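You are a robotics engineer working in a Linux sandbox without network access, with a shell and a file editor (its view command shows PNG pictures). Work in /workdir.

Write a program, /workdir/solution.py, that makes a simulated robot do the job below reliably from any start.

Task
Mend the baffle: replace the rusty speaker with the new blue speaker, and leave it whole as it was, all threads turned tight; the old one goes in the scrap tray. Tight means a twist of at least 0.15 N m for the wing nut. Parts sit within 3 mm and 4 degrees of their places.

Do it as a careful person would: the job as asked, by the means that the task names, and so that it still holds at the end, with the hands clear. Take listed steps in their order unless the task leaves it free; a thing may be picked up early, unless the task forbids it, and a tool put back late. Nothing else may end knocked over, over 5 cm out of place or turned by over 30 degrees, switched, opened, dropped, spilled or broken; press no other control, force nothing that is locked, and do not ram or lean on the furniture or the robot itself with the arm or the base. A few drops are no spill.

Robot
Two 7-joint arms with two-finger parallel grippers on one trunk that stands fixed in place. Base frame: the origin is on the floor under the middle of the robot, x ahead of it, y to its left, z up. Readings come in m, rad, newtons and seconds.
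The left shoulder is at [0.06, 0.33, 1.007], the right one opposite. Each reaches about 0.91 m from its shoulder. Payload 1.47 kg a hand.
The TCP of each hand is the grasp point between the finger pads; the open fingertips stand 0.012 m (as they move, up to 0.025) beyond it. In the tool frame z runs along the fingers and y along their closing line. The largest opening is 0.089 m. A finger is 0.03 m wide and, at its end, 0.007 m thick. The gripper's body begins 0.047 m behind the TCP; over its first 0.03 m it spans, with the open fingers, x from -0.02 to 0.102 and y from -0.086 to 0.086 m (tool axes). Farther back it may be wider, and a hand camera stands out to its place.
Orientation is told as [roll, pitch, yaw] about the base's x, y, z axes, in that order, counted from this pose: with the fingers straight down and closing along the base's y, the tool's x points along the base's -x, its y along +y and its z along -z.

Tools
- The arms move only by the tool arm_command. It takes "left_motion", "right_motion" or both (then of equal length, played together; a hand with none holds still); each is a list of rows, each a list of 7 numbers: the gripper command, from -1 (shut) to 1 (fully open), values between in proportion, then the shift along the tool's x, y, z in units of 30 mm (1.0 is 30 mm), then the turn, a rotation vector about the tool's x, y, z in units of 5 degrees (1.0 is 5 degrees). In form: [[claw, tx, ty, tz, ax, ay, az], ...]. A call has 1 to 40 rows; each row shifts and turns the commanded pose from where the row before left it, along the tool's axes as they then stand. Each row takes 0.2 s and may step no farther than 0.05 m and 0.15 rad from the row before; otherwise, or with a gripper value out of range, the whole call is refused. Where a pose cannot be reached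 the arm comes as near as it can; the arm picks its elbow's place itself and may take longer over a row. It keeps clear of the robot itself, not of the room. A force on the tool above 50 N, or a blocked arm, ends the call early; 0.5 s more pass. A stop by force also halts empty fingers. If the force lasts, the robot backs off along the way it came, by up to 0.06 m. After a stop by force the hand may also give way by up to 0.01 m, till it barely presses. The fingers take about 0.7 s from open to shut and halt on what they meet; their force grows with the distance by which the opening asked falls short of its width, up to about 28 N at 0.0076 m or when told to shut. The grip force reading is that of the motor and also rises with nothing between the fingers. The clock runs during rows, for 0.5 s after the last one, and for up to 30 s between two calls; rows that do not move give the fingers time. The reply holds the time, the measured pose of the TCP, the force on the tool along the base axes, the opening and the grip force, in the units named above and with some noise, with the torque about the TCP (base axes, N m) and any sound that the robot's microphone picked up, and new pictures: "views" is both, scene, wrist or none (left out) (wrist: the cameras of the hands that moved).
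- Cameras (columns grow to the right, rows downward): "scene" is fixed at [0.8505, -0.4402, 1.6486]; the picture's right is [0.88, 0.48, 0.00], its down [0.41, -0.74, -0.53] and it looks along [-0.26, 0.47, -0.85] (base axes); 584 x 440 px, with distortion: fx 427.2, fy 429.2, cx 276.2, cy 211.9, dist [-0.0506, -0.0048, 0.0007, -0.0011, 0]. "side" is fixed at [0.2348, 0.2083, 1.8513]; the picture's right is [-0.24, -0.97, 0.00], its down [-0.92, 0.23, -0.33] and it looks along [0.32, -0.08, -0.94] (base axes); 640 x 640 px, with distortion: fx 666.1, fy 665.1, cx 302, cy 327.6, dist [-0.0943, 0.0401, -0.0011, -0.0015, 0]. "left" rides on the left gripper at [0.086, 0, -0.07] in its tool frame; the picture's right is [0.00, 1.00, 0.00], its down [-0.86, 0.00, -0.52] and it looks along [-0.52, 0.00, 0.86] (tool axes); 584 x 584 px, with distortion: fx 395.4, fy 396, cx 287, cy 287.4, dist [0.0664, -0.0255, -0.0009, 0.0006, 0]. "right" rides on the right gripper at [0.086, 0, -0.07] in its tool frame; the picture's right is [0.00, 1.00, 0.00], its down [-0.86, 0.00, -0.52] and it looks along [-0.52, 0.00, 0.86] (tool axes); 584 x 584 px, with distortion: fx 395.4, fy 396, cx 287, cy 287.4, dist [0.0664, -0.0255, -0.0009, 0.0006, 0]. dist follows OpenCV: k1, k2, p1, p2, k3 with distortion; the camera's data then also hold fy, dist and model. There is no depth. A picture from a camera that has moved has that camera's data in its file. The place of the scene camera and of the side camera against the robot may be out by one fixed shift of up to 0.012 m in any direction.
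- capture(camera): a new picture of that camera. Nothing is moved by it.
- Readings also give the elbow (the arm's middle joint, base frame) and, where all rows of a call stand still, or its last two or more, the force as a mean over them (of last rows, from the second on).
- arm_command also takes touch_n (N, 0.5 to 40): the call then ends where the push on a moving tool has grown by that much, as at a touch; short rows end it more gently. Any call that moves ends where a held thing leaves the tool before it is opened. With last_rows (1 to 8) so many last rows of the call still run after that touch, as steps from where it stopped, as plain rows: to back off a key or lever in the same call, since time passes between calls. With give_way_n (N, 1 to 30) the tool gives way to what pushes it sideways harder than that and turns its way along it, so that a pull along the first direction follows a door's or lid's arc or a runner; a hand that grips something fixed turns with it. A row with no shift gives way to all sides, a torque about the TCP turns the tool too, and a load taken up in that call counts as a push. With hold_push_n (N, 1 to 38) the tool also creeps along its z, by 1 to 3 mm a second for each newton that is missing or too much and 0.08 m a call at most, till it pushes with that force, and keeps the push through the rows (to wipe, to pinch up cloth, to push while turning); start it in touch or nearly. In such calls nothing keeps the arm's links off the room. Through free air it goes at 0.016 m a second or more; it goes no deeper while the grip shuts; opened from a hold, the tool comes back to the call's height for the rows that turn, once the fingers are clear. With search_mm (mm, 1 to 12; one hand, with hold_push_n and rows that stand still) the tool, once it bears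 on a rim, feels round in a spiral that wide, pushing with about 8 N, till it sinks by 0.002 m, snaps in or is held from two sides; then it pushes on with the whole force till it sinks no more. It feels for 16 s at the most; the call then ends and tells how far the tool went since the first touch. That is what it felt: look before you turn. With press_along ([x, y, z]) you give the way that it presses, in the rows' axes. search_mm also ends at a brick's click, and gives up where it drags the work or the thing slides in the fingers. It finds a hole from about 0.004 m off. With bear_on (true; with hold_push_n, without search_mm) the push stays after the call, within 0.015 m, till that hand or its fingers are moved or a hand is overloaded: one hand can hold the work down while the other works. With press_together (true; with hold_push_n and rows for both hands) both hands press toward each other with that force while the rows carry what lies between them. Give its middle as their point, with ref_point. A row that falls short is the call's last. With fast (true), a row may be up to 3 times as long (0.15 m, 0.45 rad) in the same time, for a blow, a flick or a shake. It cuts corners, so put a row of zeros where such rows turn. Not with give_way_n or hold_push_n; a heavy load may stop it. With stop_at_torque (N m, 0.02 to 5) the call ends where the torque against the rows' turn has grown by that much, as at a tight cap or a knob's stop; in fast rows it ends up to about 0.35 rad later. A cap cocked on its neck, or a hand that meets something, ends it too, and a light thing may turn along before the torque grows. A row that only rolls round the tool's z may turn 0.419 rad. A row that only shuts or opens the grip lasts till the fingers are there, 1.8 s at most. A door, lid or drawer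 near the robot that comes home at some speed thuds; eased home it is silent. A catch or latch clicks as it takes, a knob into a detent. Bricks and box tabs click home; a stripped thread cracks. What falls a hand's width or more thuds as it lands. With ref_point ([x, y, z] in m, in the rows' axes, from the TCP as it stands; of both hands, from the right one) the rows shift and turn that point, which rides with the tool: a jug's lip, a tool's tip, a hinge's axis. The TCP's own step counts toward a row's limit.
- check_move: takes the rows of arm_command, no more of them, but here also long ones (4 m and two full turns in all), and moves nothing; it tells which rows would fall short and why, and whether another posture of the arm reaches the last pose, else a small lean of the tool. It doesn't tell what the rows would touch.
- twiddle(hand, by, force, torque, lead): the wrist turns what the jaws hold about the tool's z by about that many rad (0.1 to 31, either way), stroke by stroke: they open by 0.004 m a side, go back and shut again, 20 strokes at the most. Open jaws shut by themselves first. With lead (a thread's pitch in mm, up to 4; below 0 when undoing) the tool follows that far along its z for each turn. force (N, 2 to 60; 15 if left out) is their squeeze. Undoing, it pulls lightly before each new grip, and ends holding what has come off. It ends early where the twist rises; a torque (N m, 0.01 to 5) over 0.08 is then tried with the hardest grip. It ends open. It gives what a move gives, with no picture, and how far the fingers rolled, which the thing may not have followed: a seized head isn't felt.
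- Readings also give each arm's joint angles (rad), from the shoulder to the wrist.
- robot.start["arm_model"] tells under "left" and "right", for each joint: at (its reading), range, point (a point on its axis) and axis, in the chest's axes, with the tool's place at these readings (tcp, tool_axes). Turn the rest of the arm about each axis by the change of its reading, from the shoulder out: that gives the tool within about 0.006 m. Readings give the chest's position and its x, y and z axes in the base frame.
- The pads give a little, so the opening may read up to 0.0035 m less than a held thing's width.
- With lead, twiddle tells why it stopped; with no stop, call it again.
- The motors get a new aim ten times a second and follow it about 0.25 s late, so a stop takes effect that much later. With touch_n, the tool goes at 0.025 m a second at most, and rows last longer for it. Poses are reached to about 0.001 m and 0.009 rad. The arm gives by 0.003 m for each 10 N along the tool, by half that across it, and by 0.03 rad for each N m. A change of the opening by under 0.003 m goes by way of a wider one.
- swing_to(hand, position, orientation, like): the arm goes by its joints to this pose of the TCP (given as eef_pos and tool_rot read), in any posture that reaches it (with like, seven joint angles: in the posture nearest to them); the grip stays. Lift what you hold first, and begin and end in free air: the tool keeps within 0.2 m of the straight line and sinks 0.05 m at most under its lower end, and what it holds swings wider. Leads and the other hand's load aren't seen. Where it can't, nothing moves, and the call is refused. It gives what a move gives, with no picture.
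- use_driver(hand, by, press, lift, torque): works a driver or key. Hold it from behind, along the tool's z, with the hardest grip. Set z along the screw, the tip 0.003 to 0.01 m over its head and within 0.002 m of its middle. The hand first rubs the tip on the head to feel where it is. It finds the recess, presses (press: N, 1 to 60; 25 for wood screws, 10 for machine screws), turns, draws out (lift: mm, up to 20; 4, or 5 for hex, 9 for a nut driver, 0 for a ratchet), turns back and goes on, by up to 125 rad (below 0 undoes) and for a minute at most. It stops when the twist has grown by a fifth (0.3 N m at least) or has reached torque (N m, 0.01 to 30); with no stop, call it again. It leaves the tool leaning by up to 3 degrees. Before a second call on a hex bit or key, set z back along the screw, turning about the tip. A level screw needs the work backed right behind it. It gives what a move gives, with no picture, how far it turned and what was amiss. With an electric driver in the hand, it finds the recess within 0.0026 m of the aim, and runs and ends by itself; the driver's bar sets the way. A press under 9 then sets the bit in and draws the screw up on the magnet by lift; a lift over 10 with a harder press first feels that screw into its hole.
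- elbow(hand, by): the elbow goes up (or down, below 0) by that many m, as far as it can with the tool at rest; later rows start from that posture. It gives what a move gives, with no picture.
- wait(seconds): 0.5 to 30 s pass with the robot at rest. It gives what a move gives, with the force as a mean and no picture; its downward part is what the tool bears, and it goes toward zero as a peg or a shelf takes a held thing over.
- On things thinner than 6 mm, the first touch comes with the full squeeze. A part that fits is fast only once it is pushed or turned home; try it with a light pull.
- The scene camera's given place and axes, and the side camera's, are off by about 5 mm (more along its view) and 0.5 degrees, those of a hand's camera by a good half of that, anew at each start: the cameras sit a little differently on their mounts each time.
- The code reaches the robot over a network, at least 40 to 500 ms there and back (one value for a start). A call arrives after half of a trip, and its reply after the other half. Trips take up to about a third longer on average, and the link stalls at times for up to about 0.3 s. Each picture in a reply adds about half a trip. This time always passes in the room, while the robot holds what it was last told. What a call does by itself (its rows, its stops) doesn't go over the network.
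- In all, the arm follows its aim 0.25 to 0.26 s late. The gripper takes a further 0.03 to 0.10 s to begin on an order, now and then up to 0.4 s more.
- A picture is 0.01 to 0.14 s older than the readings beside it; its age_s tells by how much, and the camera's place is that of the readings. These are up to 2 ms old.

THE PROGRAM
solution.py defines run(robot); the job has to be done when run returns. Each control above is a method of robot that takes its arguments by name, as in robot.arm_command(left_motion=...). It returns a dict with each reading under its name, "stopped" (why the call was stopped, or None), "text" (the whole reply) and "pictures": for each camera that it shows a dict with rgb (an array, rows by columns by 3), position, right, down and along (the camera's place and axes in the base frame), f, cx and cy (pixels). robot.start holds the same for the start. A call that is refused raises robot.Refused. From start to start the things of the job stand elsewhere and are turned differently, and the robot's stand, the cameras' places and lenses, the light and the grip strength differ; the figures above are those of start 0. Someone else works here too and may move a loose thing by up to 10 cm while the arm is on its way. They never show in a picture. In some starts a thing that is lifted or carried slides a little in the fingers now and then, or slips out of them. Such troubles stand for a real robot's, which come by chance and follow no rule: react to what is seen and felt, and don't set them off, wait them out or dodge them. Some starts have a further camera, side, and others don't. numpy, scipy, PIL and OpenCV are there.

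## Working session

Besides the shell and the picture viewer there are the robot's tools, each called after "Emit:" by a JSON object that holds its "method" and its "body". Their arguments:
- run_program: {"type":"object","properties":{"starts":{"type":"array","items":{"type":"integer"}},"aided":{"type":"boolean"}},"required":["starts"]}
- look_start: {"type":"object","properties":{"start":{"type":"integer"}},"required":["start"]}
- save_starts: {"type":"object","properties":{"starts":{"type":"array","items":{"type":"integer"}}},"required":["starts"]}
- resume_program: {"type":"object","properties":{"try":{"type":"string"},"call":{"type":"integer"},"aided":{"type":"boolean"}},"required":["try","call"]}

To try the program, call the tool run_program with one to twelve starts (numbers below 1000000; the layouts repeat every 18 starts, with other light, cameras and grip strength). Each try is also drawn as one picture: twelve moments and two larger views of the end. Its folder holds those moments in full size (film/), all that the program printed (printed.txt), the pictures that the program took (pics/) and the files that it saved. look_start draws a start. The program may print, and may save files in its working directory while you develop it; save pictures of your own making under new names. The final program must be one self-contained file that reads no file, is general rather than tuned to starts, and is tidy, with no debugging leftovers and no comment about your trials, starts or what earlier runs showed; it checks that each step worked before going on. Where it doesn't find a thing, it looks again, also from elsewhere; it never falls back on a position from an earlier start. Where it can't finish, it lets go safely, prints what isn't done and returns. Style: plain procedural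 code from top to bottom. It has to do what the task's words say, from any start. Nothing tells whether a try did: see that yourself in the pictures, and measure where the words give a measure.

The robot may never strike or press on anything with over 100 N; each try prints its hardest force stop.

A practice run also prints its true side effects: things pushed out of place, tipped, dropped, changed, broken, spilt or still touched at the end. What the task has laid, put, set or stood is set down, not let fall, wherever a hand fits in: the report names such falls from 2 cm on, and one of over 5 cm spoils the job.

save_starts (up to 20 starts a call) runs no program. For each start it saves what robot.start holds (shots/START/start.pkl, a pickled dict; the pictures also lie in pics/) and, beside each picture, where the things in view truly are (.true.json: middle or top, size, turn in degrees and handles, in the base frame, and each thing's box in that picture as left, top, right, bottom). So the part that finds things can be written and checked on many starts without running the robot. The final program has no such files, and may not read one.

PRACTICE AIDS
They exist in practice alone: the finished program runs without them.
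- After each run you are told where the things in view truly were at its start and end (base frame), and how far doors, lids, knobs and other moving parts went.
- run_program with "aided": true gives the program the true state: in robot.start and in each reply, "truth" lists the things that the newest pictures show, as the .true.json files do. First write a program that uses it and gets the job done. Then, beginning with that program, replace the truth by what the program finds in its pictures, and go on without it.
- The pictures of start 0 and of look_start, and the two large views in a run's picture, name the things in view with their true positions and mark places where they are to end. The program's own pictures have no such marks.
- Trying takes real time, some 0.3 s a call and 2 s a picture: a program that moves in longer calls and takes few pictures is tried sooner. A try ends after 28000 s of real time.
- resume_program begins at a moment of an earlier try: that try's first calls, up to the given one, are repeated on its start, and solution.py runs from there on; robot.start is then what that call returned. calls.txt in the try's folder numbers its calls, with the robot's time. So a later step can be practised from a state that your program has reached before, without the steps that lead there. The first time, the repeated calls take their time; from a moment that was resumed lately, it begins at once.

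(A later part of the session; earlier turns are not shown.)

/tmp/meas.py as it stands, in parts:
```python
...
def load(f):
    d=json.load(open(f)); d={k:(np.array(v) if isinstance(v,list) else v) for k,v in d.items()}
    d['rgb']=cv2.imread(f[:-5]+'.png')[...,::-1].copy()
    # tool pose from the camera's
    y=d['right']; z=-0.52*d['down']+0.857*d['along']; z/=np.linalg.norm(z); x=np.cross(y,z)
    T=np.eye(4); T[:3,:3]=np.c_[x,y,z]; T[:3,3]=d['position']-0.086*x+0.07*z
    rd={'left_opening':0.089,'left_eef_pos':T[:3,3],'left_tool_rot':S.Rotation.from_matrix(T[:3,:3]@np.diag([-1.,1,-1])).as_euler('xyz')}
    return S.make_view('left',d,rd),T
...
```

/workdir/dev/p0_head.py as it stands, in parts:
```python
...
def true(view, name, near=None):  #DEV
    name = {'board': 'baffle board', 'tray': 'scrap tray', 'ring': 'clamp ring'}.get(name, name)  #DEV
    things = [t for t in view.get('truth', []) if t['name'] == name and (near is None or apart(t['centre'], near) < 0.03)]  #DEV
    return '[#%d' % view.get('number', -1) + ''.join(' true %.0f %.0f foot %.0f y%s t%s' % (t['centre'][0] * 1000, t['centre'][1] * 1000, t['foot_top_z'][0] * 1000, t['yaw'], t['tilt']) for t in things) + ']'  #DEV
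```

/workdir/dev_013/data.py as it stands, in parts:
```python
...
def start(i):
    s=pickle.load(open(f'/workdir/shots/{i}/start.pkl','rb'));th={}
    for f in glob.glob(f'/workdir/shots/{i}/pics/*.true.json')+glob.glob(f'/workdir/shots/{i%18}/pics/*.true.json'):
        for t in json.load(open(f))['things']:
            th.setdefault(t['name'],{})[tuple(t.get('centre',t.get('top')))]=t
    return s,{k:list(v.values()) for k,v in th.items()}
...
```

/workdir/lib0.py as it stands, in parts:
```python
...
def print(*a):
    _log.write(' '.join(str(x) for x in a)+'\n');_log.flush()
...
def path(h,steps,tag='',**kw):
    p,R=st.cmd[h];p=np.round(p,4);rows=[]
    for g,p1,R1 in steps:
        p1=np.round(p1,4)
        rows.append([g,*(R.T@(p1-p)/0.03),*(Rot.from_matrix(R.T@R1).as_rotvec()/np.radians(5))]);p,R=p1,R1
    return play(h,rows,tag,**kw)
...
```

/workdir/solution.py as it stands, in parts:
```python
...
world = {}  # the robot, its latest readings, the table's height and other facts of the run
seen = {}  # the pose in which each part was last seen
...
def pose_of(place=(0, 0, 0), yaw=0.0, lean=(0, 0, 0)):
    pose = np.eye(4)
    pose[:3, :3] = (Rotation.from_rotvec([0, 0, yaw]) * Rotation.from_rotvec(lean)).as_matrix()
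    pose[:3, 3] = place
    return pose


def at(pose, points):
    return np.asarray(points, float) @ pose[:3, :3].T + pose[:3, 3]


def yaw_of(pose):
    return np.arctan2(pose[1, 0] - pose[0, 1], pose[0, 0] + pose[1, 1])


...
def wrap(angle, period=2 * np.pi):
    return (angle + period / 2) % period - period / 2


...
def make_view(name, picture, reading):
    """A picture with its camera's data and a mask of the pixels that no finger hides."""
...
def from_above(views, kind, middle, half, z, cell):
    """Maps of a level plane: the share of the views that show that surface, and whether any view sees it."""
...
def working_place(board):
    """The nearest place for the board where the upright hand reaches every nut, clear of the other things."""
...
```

Emit:
{"method": "run_program", "body": {"starts": [132,133,134,135,136,137,250001,250005,700003,700007,700011,999999], "aided": false}}

```text
start 132: the program ran to its end; ended at 2267 s after 1204 calls; force stops 0; side effects: none; picture: runs/016_start132/film.png
truly, at the start (base frame, m): baffle board middle [0.706, 0.104, 0.764], turned -93.0 degrees; blue speaker middle [0.704, 0.474, 0.78], turned -157.0 degrees; clamp ring middle [0.706, 0.104, 0.783], turned -93.0 degrees; wing nut middle [0.772, 0.031, 0.782], turned -93.0 degrees; wing nut middle [0.779, 0.17, 0.782], turned -93.0 degrees; wing nut middle [0.64, 0.177, 0.782], turned -93.0 degrees; wing nut middle [0.633, 0.038, 0.782], turned -93.0 degrees; rusty speaker middle [0.706, 0.104, 0.804], turned -93.0 degrees; scrap top [0.671, -0.234, 0.744], turned -88.0 degrees; scrap tray middle [0.671, -0.234, 0.755], turned -88.0 degrees
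truly, at the end (base frame, m): baffle board middle [0.703, 0.105, 0.764], turned -93.0 degrees; blue speaker middle [0.703, 0.105, 0.804], turned -92.0 degrees; clamp ring middle [0.702, 0.104, 0.783], turned -93.0 degrees; wing nut middle [0.769, 0.032, 0.782], turned -47.0 degrees; wing nut middle [0.775, 0.171, 0.782], turned -44.0 degrees; wing nut middle [0.637, 0.177, 0.782], turned -66.0 degrees; wing nut middle [0.63, 0.039, 0.782], turned -65.0 degrees; rusty speaker middle [0.673, -0.235, 0.784], turned -123.0 degrees; scrap top [0.671, -0.234, 0.744], turned -88.0 degrees
The baffle is mended.

start 133: the program ran to its end; ended at 2153 s after 1200 calls; force stops 0; side effects: none; picture: runs/016_start133/film.png
truly, at the start (base frame, m): baffle board middle [0.54, 0.155, 0.764], turned -107.0 degrees; blue speaker middle [0.617, 0.512, 0.78], turned 148.0 degrees; clamp ring middle [0.54, 0.155, 0.783], turned -107.0 degrees; wing nut middle [0.586, 0.068, 0.782], turned -107.0 degrees; wing nut middle [0.626, 0.2, 0.782], turned -107.0 degrees; wing nut middle [0.494, 0.241, 0.782], turned -107.0 degrees; wing nut middle [0.453, 0.109, 0.782], turned -107.0 degrees; rusty speaker middle [0.54, 0.155, 0.804], turned -107.0 degrees; scrap top [0.491, -0.189, 0.744], turned -81.0 degrees; scrap tray middle [0.491, -0.189, 0.755], turned -81.0 degrees
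truly, at the end (base frame, m): baffle board middle [0.537, 0.153, 0.764], turned -107.0 degrees; blue speaker middle [0.537, 0.152, 0.804], turned -107.0 degrees; clamp ring middle [0.537, 0.153, 0.783], turned -107.0 degrees; wing nut middle [0.583, 0.067, 0.782], turned -53.0 degrees; wing nut middle [0.623, 0.199, 0.782], turned 120.0 degrees; wing nut middle [0.491, 0.24, 0.782], turned 92.0 degrees; wing nut middle [0.45, 0.107, 0.782], turned -69.0 degrees; rusty speaker middle [0.49, -0.189, 0.784], turned -137.0 degrees; scrap top [0.491, -0.189, 0.744], turned -81.0 degrees; scrap tray middle [0.491, -0.189, 0.755], turned -81.0 degrees
Setback: the blue speaker is no longer where it was
The baffle is mended.

start 134: the program ran to its end; ended at 1992 s after 1183 calls; force stops 0; side effects: none; picture: runs/016_start134/film.png
truly, at the start (base frame, m): baffle board middle [0.685, 0.272, 0.764], turned -105.0 degrees; blue speaker middle [0.676, 0.601, 0.78], turned -82.0 degrees; clamp ring middle [0.685, 0.272, 0.783], turned -105.0 degrees; wing nut middle [0.734, 0.187, 0.782], turned -105.0 degrees; wing nut middle [0.769, 0.321, 0.782], turned -105.0 degrees; wing nut middle [0.635, 0.357, 0.782], turned -105.0 degrees; wing nut middle [0.6, 0.223, 0.782], turned -105.0 degrees; rusty speaker middle [0.685, 0.272, 0.804], turned -105.0 degrees; scrap top [0.688, -0.127, 0.744], turned -88.0 degrees; scrap tray middle [0.688, -0.127, 0.755], turned -88.0 degrees
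truly, at the end (base frame, m): baffle board middle [0.682, 0.271, 0.764], turned -105.0 degrees; blue speaker middle [0.682, 0.271, 0.804], turned -105.0 degrees; clamp ring middle [0.682, 0.271, 0.783], turned -105.0 degrees; wing nut middle [0.731, 0.186, 0.782], turned 136.0 degrees; wing nut middle [0.767, 0.32, 0.782], turned 134.0 degrees; wing nut middle [0.633, 0.356, 0.782], turned 104.0 degrees; wing nut middle [0.597, 0.222, 0.782], turned 109.0 degrees; rusty speaker middle [0.689, -0.128, 0.784], turned -135.0 degrees; scrap top [0.688, -0.127, 0.744], turned -88.0 degrees
The baffle is mended.

start 135: the program ran to its end; ended at 1945 s after 1158 calls; force stops 0; side effects: none; picture: runs/016_start135/film.png
truly, at the start (base frame, m): baffle board middle [0.626, 0.154, 0.764], turned -92.0 degrees; blue speaker middle [0.701, 0.422, 0.78], turned 168.0 degrees; clamp ring middle [0.626, 0.154, 0.783], turned -92.0 degrees; wing nut middle [0.693, 0.083, 0.782], turned -92.0 degrees; wing nut middle [0.697, 0.222, 0.782], turned -92.0 degrees; wing nut middle [0.558, 0.226, 0.782], turned -92.0 degrees; wing nut middle [0.554, 0.087, 0.782], turned -92.0 degrees; rusty speaker middle [0.626, 0.154, 0.804], turned -92.0 degrees; scrap top [0.671, -0.145, 0.744], turned -93.0 degrees; scrap tray middle [0.671, -0.145, 0.755], turned -93.0 degrees
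truly, at the end (base frame, m): baffle board middle [0.622, 0.154, 0.764], turned -92.0 degrees; blue speaker middle [0.621, 0.153, 0.804], turned -92.0 degrees; clamp ring middle [0.622, 0.154, 0.783], turned -92.0 degrees; wing nut middle [0.689, 0.083, 0.782], turned -32.0 degrees; wing nut middle [0.693, 0.221, 0.782], turned -36.0 degrees; wing nut middle [0.554, 0.225, 0.782], turned -68.0 degrees; wing nut middle [0.55, 0.087, 0.782], turned -52.0 degrees; rusty speaker middle [0.671, -0.144, 0.784], turned -112.0 degrees; scrap top [0.671, -0.145, 0.744], turned -93.0 degrees
The baffle is mended.

start 136: the program ran to its end; ended at 1929 s after 1142 calls; force stops 0; side effects: none; picture: runs/016_start136/film.png
truly, at the start (base frame, m): baffle board middle [0.513, 0.144, 0.764], turned -96.0 degrees; blue speaker middle [0.554, 0.472, 0.78], turned -66.0 degrees; clamp ring middle [0.513, 0.144, 0.783], turned -96.0 degrees; wing nut middle [0.574, 0.067, 0.782], turned -96.0 degrees; wing nut middle [0.589, 0.205, 0.782], turned -96.0 degrees; wing nut middle [0.451, 0.22, 0.782], turned -96.0 degrees; wing nut middle [0.436, 0.082, 0.782], turned -96.0 degrees; rusty speaker middle [0.513, 0.144, 0.804], turned -96.0 degrees; scrap top [0.54, -0.194, 0.744], turned -74.0 degrees; scrap tray middle [0.54, -0.194, 0.755], turned -74.0 degrees
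truly, at the end (base frame, m): baffle board middle [0.511, 0.144, 0.764], turned -96.0 degrees; blue speaker middle [0.511, 0.144, 0.804], turned -96.0 degrees; clamp ring middle [0.511, 0.144, 0.783], turned -97.0 degrees; wing nut middle [0.572, 0.068, 0.782], turned -41.0 degrees; wing nut middle [0.587, 0.206, 0.782], turned -38.0 degrees; wing nut middle [0.45, 0.221, 0.782], turned -77.0 degrees; wing nut middle [0.434, 0.083, 0.782], turned -59.0 degrees; rusty speaker middle [0.541, -0.194, 0.784], turned -121.0 degrees; scrap top [0.54, -0.194, 0.744], turned -74.0 degrees; scrap tray middle [0.54, -0.194, 0.755], turned -74.0 degrees
The baffle is mended.

start 137: the program ran to its end; ended at 2119 s after 1183 calls; force stops 0; side effects: none; picture: runs/016_start137/film.png
truly, at the start (base frame, m): baffle board middle [0.615, 0.06, 0.764], turned -84.0 degrees; blue speaker middle [0.61, 0.331, 0.78], turned 94.0 degrees; clamp ring middle [0.615, 0.06, 0.783], turned -84.0 degrees; wing nut middle [0.692, -0.002, 0.782], turned -84.0 degrees; wing nut middle [0.677, 0.136, 0.782], turned -84.0 degrees; wing nut middle [0.539, 0.122, 0.782], turned -84.0 degrees; wing nut middle [0.554, -0.016, 0.782], turned -84.0 degrees; rusty speaker middle [0.615, 0.06, 0.804], turned -84.0 degrees; scrap top [0.606, -0.273, 0.744], turned -75.0 degrees; scrap tray middle [0.606, -0.273, 0.755], turned -75.0 degrees
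truly, at the end (base frame, m): baffle board middle [0.612, 0.06, 0.764], turned -85.0 degrees; blue speaker middle [0.613, 0.059, 0.804], turned -85.0 degrees; clamp ring middle [0.613, 0.059, 0.783], turned -85.0 degrees; wing nut middle [0.687, -0.003, 0.782], turned -43.0 degrees; wing nut middle [0.676, 0.135, 0.782], turned -27.0 degrees; wing nut middle [0.538, 0.123, 0.782], turned -57.0 degrees; wing nut middle [0.549, -0.015, 0.782], turned -71.0 degrees; rusty speaker middle [0.607, -0.272, 0.784], turned -116.0 degrees; scrap top [0.606, -0.273, 0.744], turned -75.0 degrees; scrap tray middle [0.606, -0.273, 0.755], turned -75.0 degrees
The baffle is mended.

start 250001: the program ran to its end; ended at 2432 s after 1331 calls; force stops 0; side effects: none; picture: runs/016_start250001/film.png
truly, at the start (base frame, m): baffle board middle [0.669, 0.058, 0.764], turned -83.0 degrees; blue speaker middle [0.704, 0.372, 0.78], turned 84.0 degrees; clamp ring middle [0.669, 0.058, 0.783], turned -83.0 degrees; wing nut middle [0.747, -0.001, 0.782], turned -83.0 degrees; wing nut middle [0.729, 0.136, 0.782], turned -83.0 degrees; wing nut middle [0.592, 0.118, 0.782], turned -83.0 degrees; wing nut middle [0.61, -0.019, 0.782], turned -83.0 degrees; rusty speaker middle [0.669, 0.058, 0.804], turned -83.0 degrees; scrap top [0.721, -0.297, 0.744], turned -91.0 degrees; scrap tray middle [0.721, -0.297, 0.755], turned -91.0 degrees
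truly, at the end (base frame, m): baffle board middle [0.667, 0.061, 0.764], turned -84.0 degrees; blue speaker middle [0.668, 0.061, 0.804], turned -85.0 degrees; clamp ring middle [0.668, 0.06, 0.783], turned -84.0 degrees; wing nut middle [0.744, -0.001, 0.782], turned -44.0 degrees; wing nut middle [0.729, 0.137, 0.782], turned -41.0 degrees; wing nut middle [0.591, 0.123, 0.782], turned -65.0 degrees; wing nut middle [0.606, -0.015, 0.782], turned -63.0 degrees; rusty speaker middle [0.721, -0.296, 0.784], turned -120.0 degrees; scrap top [0.721, -0.297, 0.744], turned -91.0 degrees
The baffle is mended.

start 250005: the program ran to its end; ended at 2082 s after 1243 calls; force stops 0; side effects: none; picture: runs/016_start250005/film.png
truly, at the start (base frame, m): baffle board middle [0.724, 0.149, 0.764], turned -81.0 degrees; blue speaker middle [0.756, 0.475, 0.78], turned 87.0 degrees; clamp ring middle [0.724, 0.149, 0.783], turned -81.0 degrees; wing nut middle [0.803, 0.092, 0.782], turned -81.0 degrees; wing nut middle [0.781, 0.229, 0.782], turned -81.0 degrees; wing nut middle [0.644, 0.206, 0.782], turned -81.0 degrees; wing nut middle [0.666, 0.069, 0.782], turned -81.0 degrees; rusty speaker middle [0.724, 0.149, 0.804], turned -81.0 degrees; scrap top [0.754, -0.172, 0.744], turned -86.0 degrees; scrap tray middle [0.754, -0.172, 0.755], turned -86.0 degrees
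truly, at the end (base frame, m): baffle board middle [0.723, 0.149, 0.764], turned -79.0 degrees; blue speaker middle [0.724, 0.149, 0.804], turned -79.0 degrees; clamp ring middle [0.723, 0.149, 0.783], turned -80.0 degrees; wing nut middle [0.804, 0.094, 0.782], turned -35.0 degrees; wing nut middle [0.778, 0.23, 0.782], turned -20.0 degrees; wing nut middle [0.642, 0.205, 0.782], turned -53.0 degrees; wing nut middle [0.667, 0.068, 0.782], turned -56.0 degrees; rusty speaker middle [0.754, -0.171, 0.784], turned -104.0 degrees; scrap top [0.754, -0.172, 0.744], turned -86.0 degrees
Setback: something is in the way of the left hand
The baffle is mended.

start 700003: the program ran to its end; ended at 2033 s after 1253 calls; force stops 0; side effects: none; picture: runs/016_start700003/film.png
truly, at the start (base frame, m): baffle board middle [0.694, 0.059, 0.764], turned -92.0 degrees; blue speaker middle [0.637, 0.339, 0.78], turned -88.0 degrees; clamp ring middle [0.694, 0.059, 0.783], turned -92.0 degrees; wing nut middle [0.761, -0.013, 0.782], turned -92.0 degrees; wing nut middle [0.766, 0.125, 0.782], turned -92.0 degrees; wing nut middle [0.628, 0.131, 0.782], turned -92.0 degrees; wing nut middle [0.622, -0.008, 0.782], turned -92.0 degrees; rusty speaker middle [0.694, 0.059, 0.804], turned -92.0 degrees; scrap top [0.659, -0.285, 0.744], turned -91.0 degrees; scrap tray middle [0.659, -0.285, 0.755], turned -91.0 degrees
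truly, at the end (base frame, m): baffle board middle [0.692, 0.058, 0.764], turned -89.0 degrees; blue speaker middle [0.692, 0.058, 0.804], turned -89.0 degrees; clamp ring middle [0.692, 0.058, 0.783], turned -89.0 degrees; wing nut middle [0.762, -0.01, 0.782], turned -41.0 degrees; wing nut middle [0.76, 0.128, 0.782], turned -32.0 degrees; wing nut middle [0.622, 0.126, 0.782], turned -60.0 degrees; wing nut middle [0.624, -0.012, 0.782], turned -61.0 degrees; rusty speaker middle [0.66, -0.285, 0.784], turned -125.0 degrees; scrap top [0.659, -0.285, 0.744], turned -91.0 degrees
The baffle is mended.

start 700007: the program ran to its end; ended at 2194 s after 1312 calls; force stops 0; side effects: none; picture: runs/016_start700007/film.png
truly, at the start (base frame, m): baffle board middle [0.587, 0.008, 0.764], turned -87.0 degrees; blue speaker middle [0.563, 0.366, 0.78], turned 26.0 degrees; clamp ring middle [0.587, 0.008, 0.783], turned -87.0 degrees; wing nut middle [0.66, -0.057, 0.782], turned -87.0 degrees; wing nut middle [0.652, 0.081, 0.782], turned -87.0 degrees; wing nut middle [0.514, 0.073, 0.782], turned -87.0 degrees; wing nut middle [0.522, -0.065, 0.782], turned -87.0 degrees; rusty speaker middle [0.587, 0.008, 0.804], turned -87.0 degrees; scrap top [0.523, -0.324, 0.744], turned -94.0 degrees; scrap tray middle [0.523, -0.324, 0.755], turned -94.0 degrees; leaflet middle [0.85, 0.0, 0.873], turned -88.0 degrees
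truly, at the end (base frame, m): baffle board middle [0.584, 0.011, 0.764], turned -88.0 degrees; blue speaker middle [0.585, 0.01, 0.804], turned -88.0 degrees; clamp ring middle [0.585, 0.01, 0.783], turned -88.0 degrees; wing nut middle [0.657, -0.056, 0.782], turned -37.0 degrees; wing nut middle [0.651, 0.083, 0.782], turned -44.0 degrees; wing nut middle [0.512, 0.077, 0.782], turned -72.0 degrees; wing nut middle [0.518, -0.061, 0.782], turned -66.0 degrees; rusty speaker middle [0.524, -0.324, 0.784], turned -122.0 degrees; scrap top [0.523, -0.324, 0.744], turned -94.0 degrees; scrap tray middle [0.523, -0.324, 0.755], turned -94.0 degrees
The baffle is mended.

start 700011: the program ran to its end; ended at 2160 s after 1151 calls; force stops 0; side effects: none; picture: runs/016_start700011/film.png
truly, at the start (base frame, m): baffle board middle [0.626, 0.154, 0.764], turned -92.0 degrees; blue speaker middle [0.701, 0.422, 0.78], turned 168.0 degrees; clamp ring middle [0.626, 0.154, 0.783], turned -92.0 degrees; wing nut middle [0.693, 0.083, 0.782], turned -92.0 degrees; wing nut middle [0.697, 0.222, 0.782], turned -92.0 degrees; wing nut middle [0.558, 0.226, 0.782], turned -92.0 degrees; wing nut middle [0.554, 0.087, 0.782], turned -92.0 degrees; rusty speaker middle [0.626, 0.154, 0.804], turned -92.0 degrees; scrap top [0.671, -0.145, 0.744], turned -93.0 degrees; scrap tray middle [0.671, -0.145, 0.755], turned -93.0 degrees
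truly, at the end (base frame, m): baffle board middle [0.625, 0.155, 0.764], turned -92.0 degrees; blue speaker middle [0.624, 0.154, 0.804], turned -92.0 degrees; clamp ring middle [0.625, 0.155, 0.783], turned -92.0 degrees; wing nut middle [0.692, 0.084, 0.782], turned -22.0 degrees; wing nut middle [0.696, 0.222, 0.782], turned -35.0 degrees; wing nut middle [0.558, 0.227, 0.782], turned -79.0 degrees; wing nut middle [0.553, 0.088, 0.782], turned -56.0 degrees; rusty speaker middle [0.672, -0.145, 0.784], turned -116.0 degrees; scrap top [0.671, -0.145, 0.744], turned -93.0 degrees
The baffle is mended.

start 999999: the program ran to its end; ended at 1687 s after 768 calls; force stops 0; side effects: none; picture: runs/016_start999999/film.png
truly, at the start (base frame, m): baffle board middle [0.626, 0.155, 0.764], turned -92.0 degrees; blue speaker middle [0.701, 0.422, 0.78], turned 168.0 degrees; clamp ring middle [0.626, 0.155, 0.783], turned -92.0 degrees; wing nut middle [0.693, 0.083, 0.782], turned -92.0 degrees; wing nut middle [0.697, 0.222, 0.782], turned -92.0 degrees; wing nut middle [0.558, 0.226, 0.782], turned -92.0 degrees; wing nut middle [0.554, 0.087, 0.782], turned -92.0 degrees; rusty speaker middle [0.626, 0.155, 0.804], turned -92.0 degrees; scrap top [0.671, -0.145, 0.744], turned -93.0 degrees
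truly, at the end (base frame, m): baffle board middle [0.62, 0.154, 0.764], turned -91.0 degrees; blue speaker middle [0.62, 0.155, 0.805], turned -91.0 degrees; clamp ring middle [0.584, 0.47, 0.751], turned -68.0 degrees; wing nut middle [0.689, 0.076, 0.776], turned -25.0 degrees; wing nut middle [0.67, 0.257, 0.777], turned 88.0 degrees; wing nut middle [0.575, 0.26, 0.777], turned 87.0 degrees; wing nut middle [0.571, 0.051, 0.777], turned 92.0 degrees; rusty speaker middle [0.671, -0.143, 0.784], turned -116.0 degrees; scrap top [0.671, -0.145, 0.744], turned -93.0 degrees
Setback: the rusty speaker is not in the fingers
Setback: the ring does not go on its studs
Setback: the ring does not go on its studs
Setback: the ring does not go on its studs
Setback: the ring does not go on its studs
Setback: the ring does not go on its studs
Setback: the ring does not go on its studs
Setback: the ring is no longer where it was
Not done: put the ring on; put the wing nuts on; run the wing nuts down; tighten the wing nuts; put the board back; see that all parts sit right
```

```bash
cd /workdir/runs; cat > /tmp/caps.py <<'EOF'
import json,glob,os,sys
run,lo,hi=sys.argv[1],float(sys.argv[2]),float(sys.argv[3])
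calls=[l.split() for l in open(run+'/calls.txt')]
caps=[(int(c[0]),float(c[1])) for c in calls if c[3]=='capture']
fs=sorted(glob.glob(run+'/pics/*.json'),key=lambda f:int(os.path.basename(f).split('_')[0]))
fs=[f for f in fs if int(os.path.basename(f).split('_')[0])>0 and 'true' not in f]
last=0
for (n,t),f in zip(caps,fs):
    if lo<t<hi:
        d=json.load(open(f)); print(n,t,'+%d'%(n-last),os.path.basename(f),[round(v,3) for v in d['position']])
    last=n
EOF
python /tmp/caps.py 016_start999999 520 900
```

```text
254 617.1 +45 301_left.json [0.666, -0.035, 0.9]
258 623.3 +4 305_left.json [0.736, 0.12, 1.043]
261 629.0 +3 308_left.json [0.812, 0.438, 1.024]
264 633.5 +3 311_left.json [0.735, 0.653, 1.118]
265 633.9 +1 312_scene.json [0.294, -0.513, 1.521]
266 634.3 +1 313_side.json [0.653, 0.072, 1.837]
270 642.1 +4 317_left.json [0.541, 0.244, 0.93]
276 654.4 +6 323_left.json [0.541, 0.244, 0.976]
279 661.4 +3 326_left.json [0.432, 0.603, 0.976]
286 678.7 +7 334_left.json [0.65, 0.604, 1.012]
289 685.9 +3 337_left.json [0.736, 0.123, 1.012]
293 696.6 +4 341_right.json [0.666, 0.192, 1.022]
296 701.1 +3 344_right.json [0.782, -0.102, 1.01]
299 705.9 +3 348_right.json [0.663, 0.188, 1.046]
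302 709.3 +3 351_right.json [0.668, 0.192, 0.982]
308 721.2 +6 357_right.json [0.676, 0.201, 0.964]
314 730.9 +6 363_right.json [0.782, -0.108, 1.01]
317 734.3 +3 366_right.json [0.764, -0.071, 1.07]
320 738.2 +3 369_right.json [0.73, -0.094, 0.963]
326 750.3 +6 376_right.json [0.736, -0.089, 0.949]
329 754.1 +3 379_right.json [0.753, -0.123, 0.945]
336 766.8 +7 386_right.json [0.782, -0.109, 1.009]
339 770.1 +3 389_right.json [0.783, -0.108, 1.013]
343 779.5 +4 393_left.json [0.736, 0.121, 1.009]
346 784.2 +3 397_left.json [0.815, 0.439, 1.009]
350 790.0 +4 401_left.json [0.787, 0.434, 0.94]
356 802.3 +6 407_left.json [0.787, 0.436, 0.945]
359 808.4 +3 410_left.json [0.596, 0.239, 0.944]
366 820.9 +7 417_left.json [0.736, 0.122, 1.011]
369 824.2 +3 420_left.json [0.735, 0.123, 1.033]
372 827.6 +3 424_left.json [0.736, 0.122, 1.01]
375 833.1 +3 427_left.json [0.649, 0.605, 1.009]
379 841.8 +4 431_left.json [0.432, 0.602, 0.898]
385 854.8 +6 437_left.json [0.433, 0.603, 0.977]
388 861.9 +3 440_left.json [0.542, 0.246, 0.977]
391 868.0 +3 443_left.json [0.54, 0.246, 0.899]
396 881.7 +5 449_left.json [0.535, 0.246, 0.873]
399 885.8 +3 452_left.json [0.542, 0.244, 0.901]
404 895.8 +5 457_left.json [0.533, 0.246, 0.873]
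407 899.7 +3 460_left.json [0.541, 0.245, 0.899]
```

```bash
cd /workdir/runs; python - <<'EOF'
import cv2,numpy as np
p='016_start999999/pics/'
a=[cv2.imread(p+n+'.png') for n in ('357_right','366_right','393_left','417_left','449_left','443_left')]
m=np.vstack([np.hstack(r) for r in (a[:3],a[3:])])
cv2.imwrite('/tmp/m.png',m)
EOF
```

```text
(no output)
```

View /tmp/m.png

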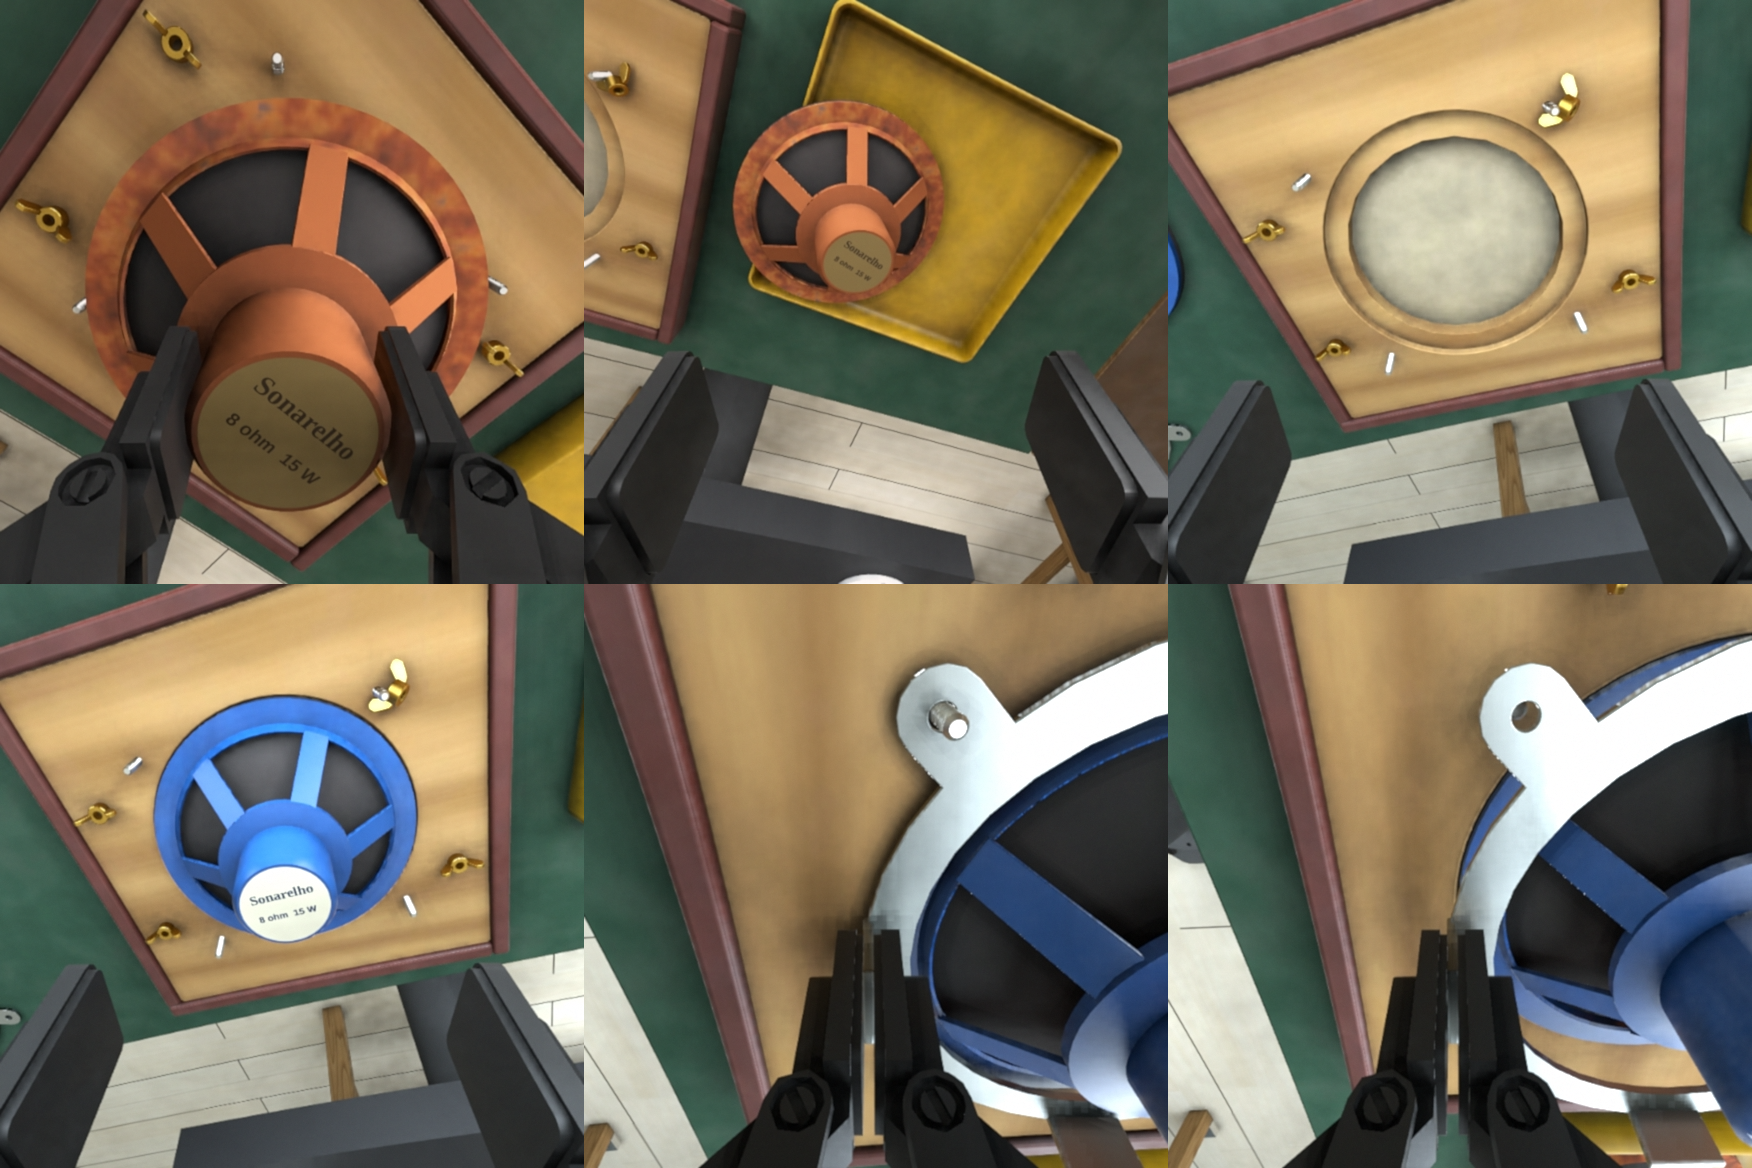

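```bash
cd /workdir; cat > /tmp/edge.py <<'EOF'
import sys,pickle,json,glob
sys.path.insert(0,'/workdir')
import numpy as np, cv2
import solution as S
S.world['table']=0.74
tiles=[]
for s in range(18):
    st=pickle.load(open('shots/%d/start.pkl'%s,'rb'))
    S.world['reading']=st
    T={}
    for f in glob.glob('shots/%d/pics/*.true.json'%s):
        for t in json.load(open(f)): T.setdefault(t['name'],t)
    def P(t,k='centre'): return S.pose_of([*t[k][:2],0.74],S.wrap(np.radians(t['yaw']),np.pi/2))
    b=P(T['baffle board']); S.seen['tray']=P(T['scrap'],'top') if 'scrap' in T else P(T['scrap tray']); S.seen['blue speaker']=P(T['blue speaker'])
    views=[S.make_view(n,p,st) for n,p in st['pictures'].items()]
    m,c=S.from_above(views,'mat',np.array([0.6,0.15,0]),0.5,0.74,0.0025)
    m=np.max([np.prod(S.from_above([v],'mat',np.array([0.6,0.15,0]),0.5,0.74,0.0025),0) for v in views],0)
    img=cv2.cvtColor((m*160).astype(np.uint8),cv2.COLOR_GRAY2BGR)
    out=[]
    for park,col in (((0.047,0.104),(0,255,0)),((0.104,0.047),(0,255,255)),((0.103,0.103),(0,0,255))):
        S.PARKING=np.array(park); w=S.working_place(b); out.append(((w-b)[:2,3]*1000).round())
        q=S.at(w,[[x*S.BOARD_HALF,y*S.BOARD_HALF,0] for x,y in ((1,1),(1,-1),(-1,-1),(-1,1))])
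        cv2.polylines(img,[((q[:,:2]-[0.1,-0.35])/0.0025).astype(np.int32)],True,col,1)
    cols=(m>0.5).sum(0); edge=0.1+0.0025*np.argmax(cols>40)
    print(s,b[:2,3],'yaw %.0f'%np.degrees(S.yaw_of(b)),'mat from x=%.3f'%edge,'board-edge %.3f'%(b[0,3]-edge),out)
    cv2.putText(img,str(s),(5,20),0,0.7,(255,255,255),2); tiles.append(cv2.resize(img[:,60:360],(270,360),interpolation=cv2.INTER_AREA))
cv2.imwrite('/tmp/m.png',np.vstack([np.hstack(tiles[i:i+6]) for i in (0,6,12)]))
EOF
python /tmp/edge.py
```

```text
Traceback (most recent call last):
  File "/tmp/edge.py", line 12, in <module>
    for t in json.load(open(f)): T.setdefault(t['name'],t)
                                              ~^^^^^^^^
TypeError: string indices must be integers, not 'str'
```

```bash
cd /workdir; sed -i "s/for t in json.load(open(f)): /for t in json.load(open(f))['things']: /" /tmp/edge.py; python /tmp/edge.py
```

```text
0 [0.621 0.197] yaw -13 mat from x=0.425 board-edge 0.196 [array([0., 0.]), array([0., 0.]), array([-5.,  0.])]
1 [0.694 0.059] yaw -2 mat from x=0.480 board-edge 0.214 [array([-85.,  40.]), array([-110.,   40.]), array([-110.,   95.])]
2 [0.657 0.214] yaw 5 mat from x=0.438 board-edge 0.220 [array([-10.,   0.]), array([-35.,   5.]), array([-50.,  20.])]
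3 [0.724 0.149] yaw 9 mat from x=0.530 board-edge 0.194 [array([-90.,  30.]), array([-110.,   40.]), array([-110.,   70.])]
4 [0.638 0.089] yaw 8 mat from x=0.432 board-edge 0.206 [array([-35.,  15.]), array([-50.,  20.]), array([-75.,  35.])]
5 [0.587 0.008] yaw 3 mat from x=0.385 board-edge 0.202 [array([-25.,  20.]), array([-40.,  20.]), array([-65.,  40.])]
6 [0.706 0.104] yaw -3 mat from x=0.522 board-edge 0.183 [array([-85.,  20.]), array([-105.,   40.]), array([-110.,   70.])]
7 [0.54  0.155] yaw -17 mat from x=0.335 board-edge 0.205 [array([0., 0.]), array([0., 0.]), array([0., 0.])]
8 [0.685 0.272] yaw -15 mat from x=0.480 board-edge 0.205 [array([-25.,   0.]), array([-55.,   0.]), array([-65.,  -5.])]
9 [0.626 0.154] yaw -2 mat from x=0.427 board-edge 0.199 [array([0., 0.]), array([-20.,   5.]), array([-35.,  15.])]
10 [0.513 0.144] yaw -6 mat from x=0.338 board-edge 0.175 [array([0., 0.]), array([0., 0.]), array([0., 0.])]
11 [0.615 0.06 ] yaw 6 mat from x=0.385 board-edge 0.230 [array([-25.,  15.]), array([-40.,  20.]), array([-75.,  20.])]
12 [0.643 0.056] yaw 15 mat from x=0.438 board-edge 0.206 [array([-55.,  30.]), array([-65.,  25.]), array([-100.,   35.])]
13 [0.526 0.119] yaw 2 mat from x=0.335 board-edge 0.191 [array([0., 0.]), array([0., 0.]), array([0., 0.])]
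14 [0.568 0.23 ] yaw -6 mat from x=0.383 board-edge 0.185 [array([0., 0.]), array([0., 0.]), array([0., 0.])]
15 [0.723 0.125] yaw -18 mat from x=0.532 board-edge 0.191 [array([-80.,  15.]), array([-110.,   30.]), array([-110.,   70.])]
16 [0.693 0.122] yaw 6 mat from x=0.485 board-edge 0.208 [array([-65.,  35.]), array([-90.,  30.]), array([-110.,   45.])]
17 [0.669 0.058] yaw 7 mat from x=0.483 board-edge 0.186 [array([-70.,  35.]), array([-90.,  30.]), array([-110.,   55.])]
```

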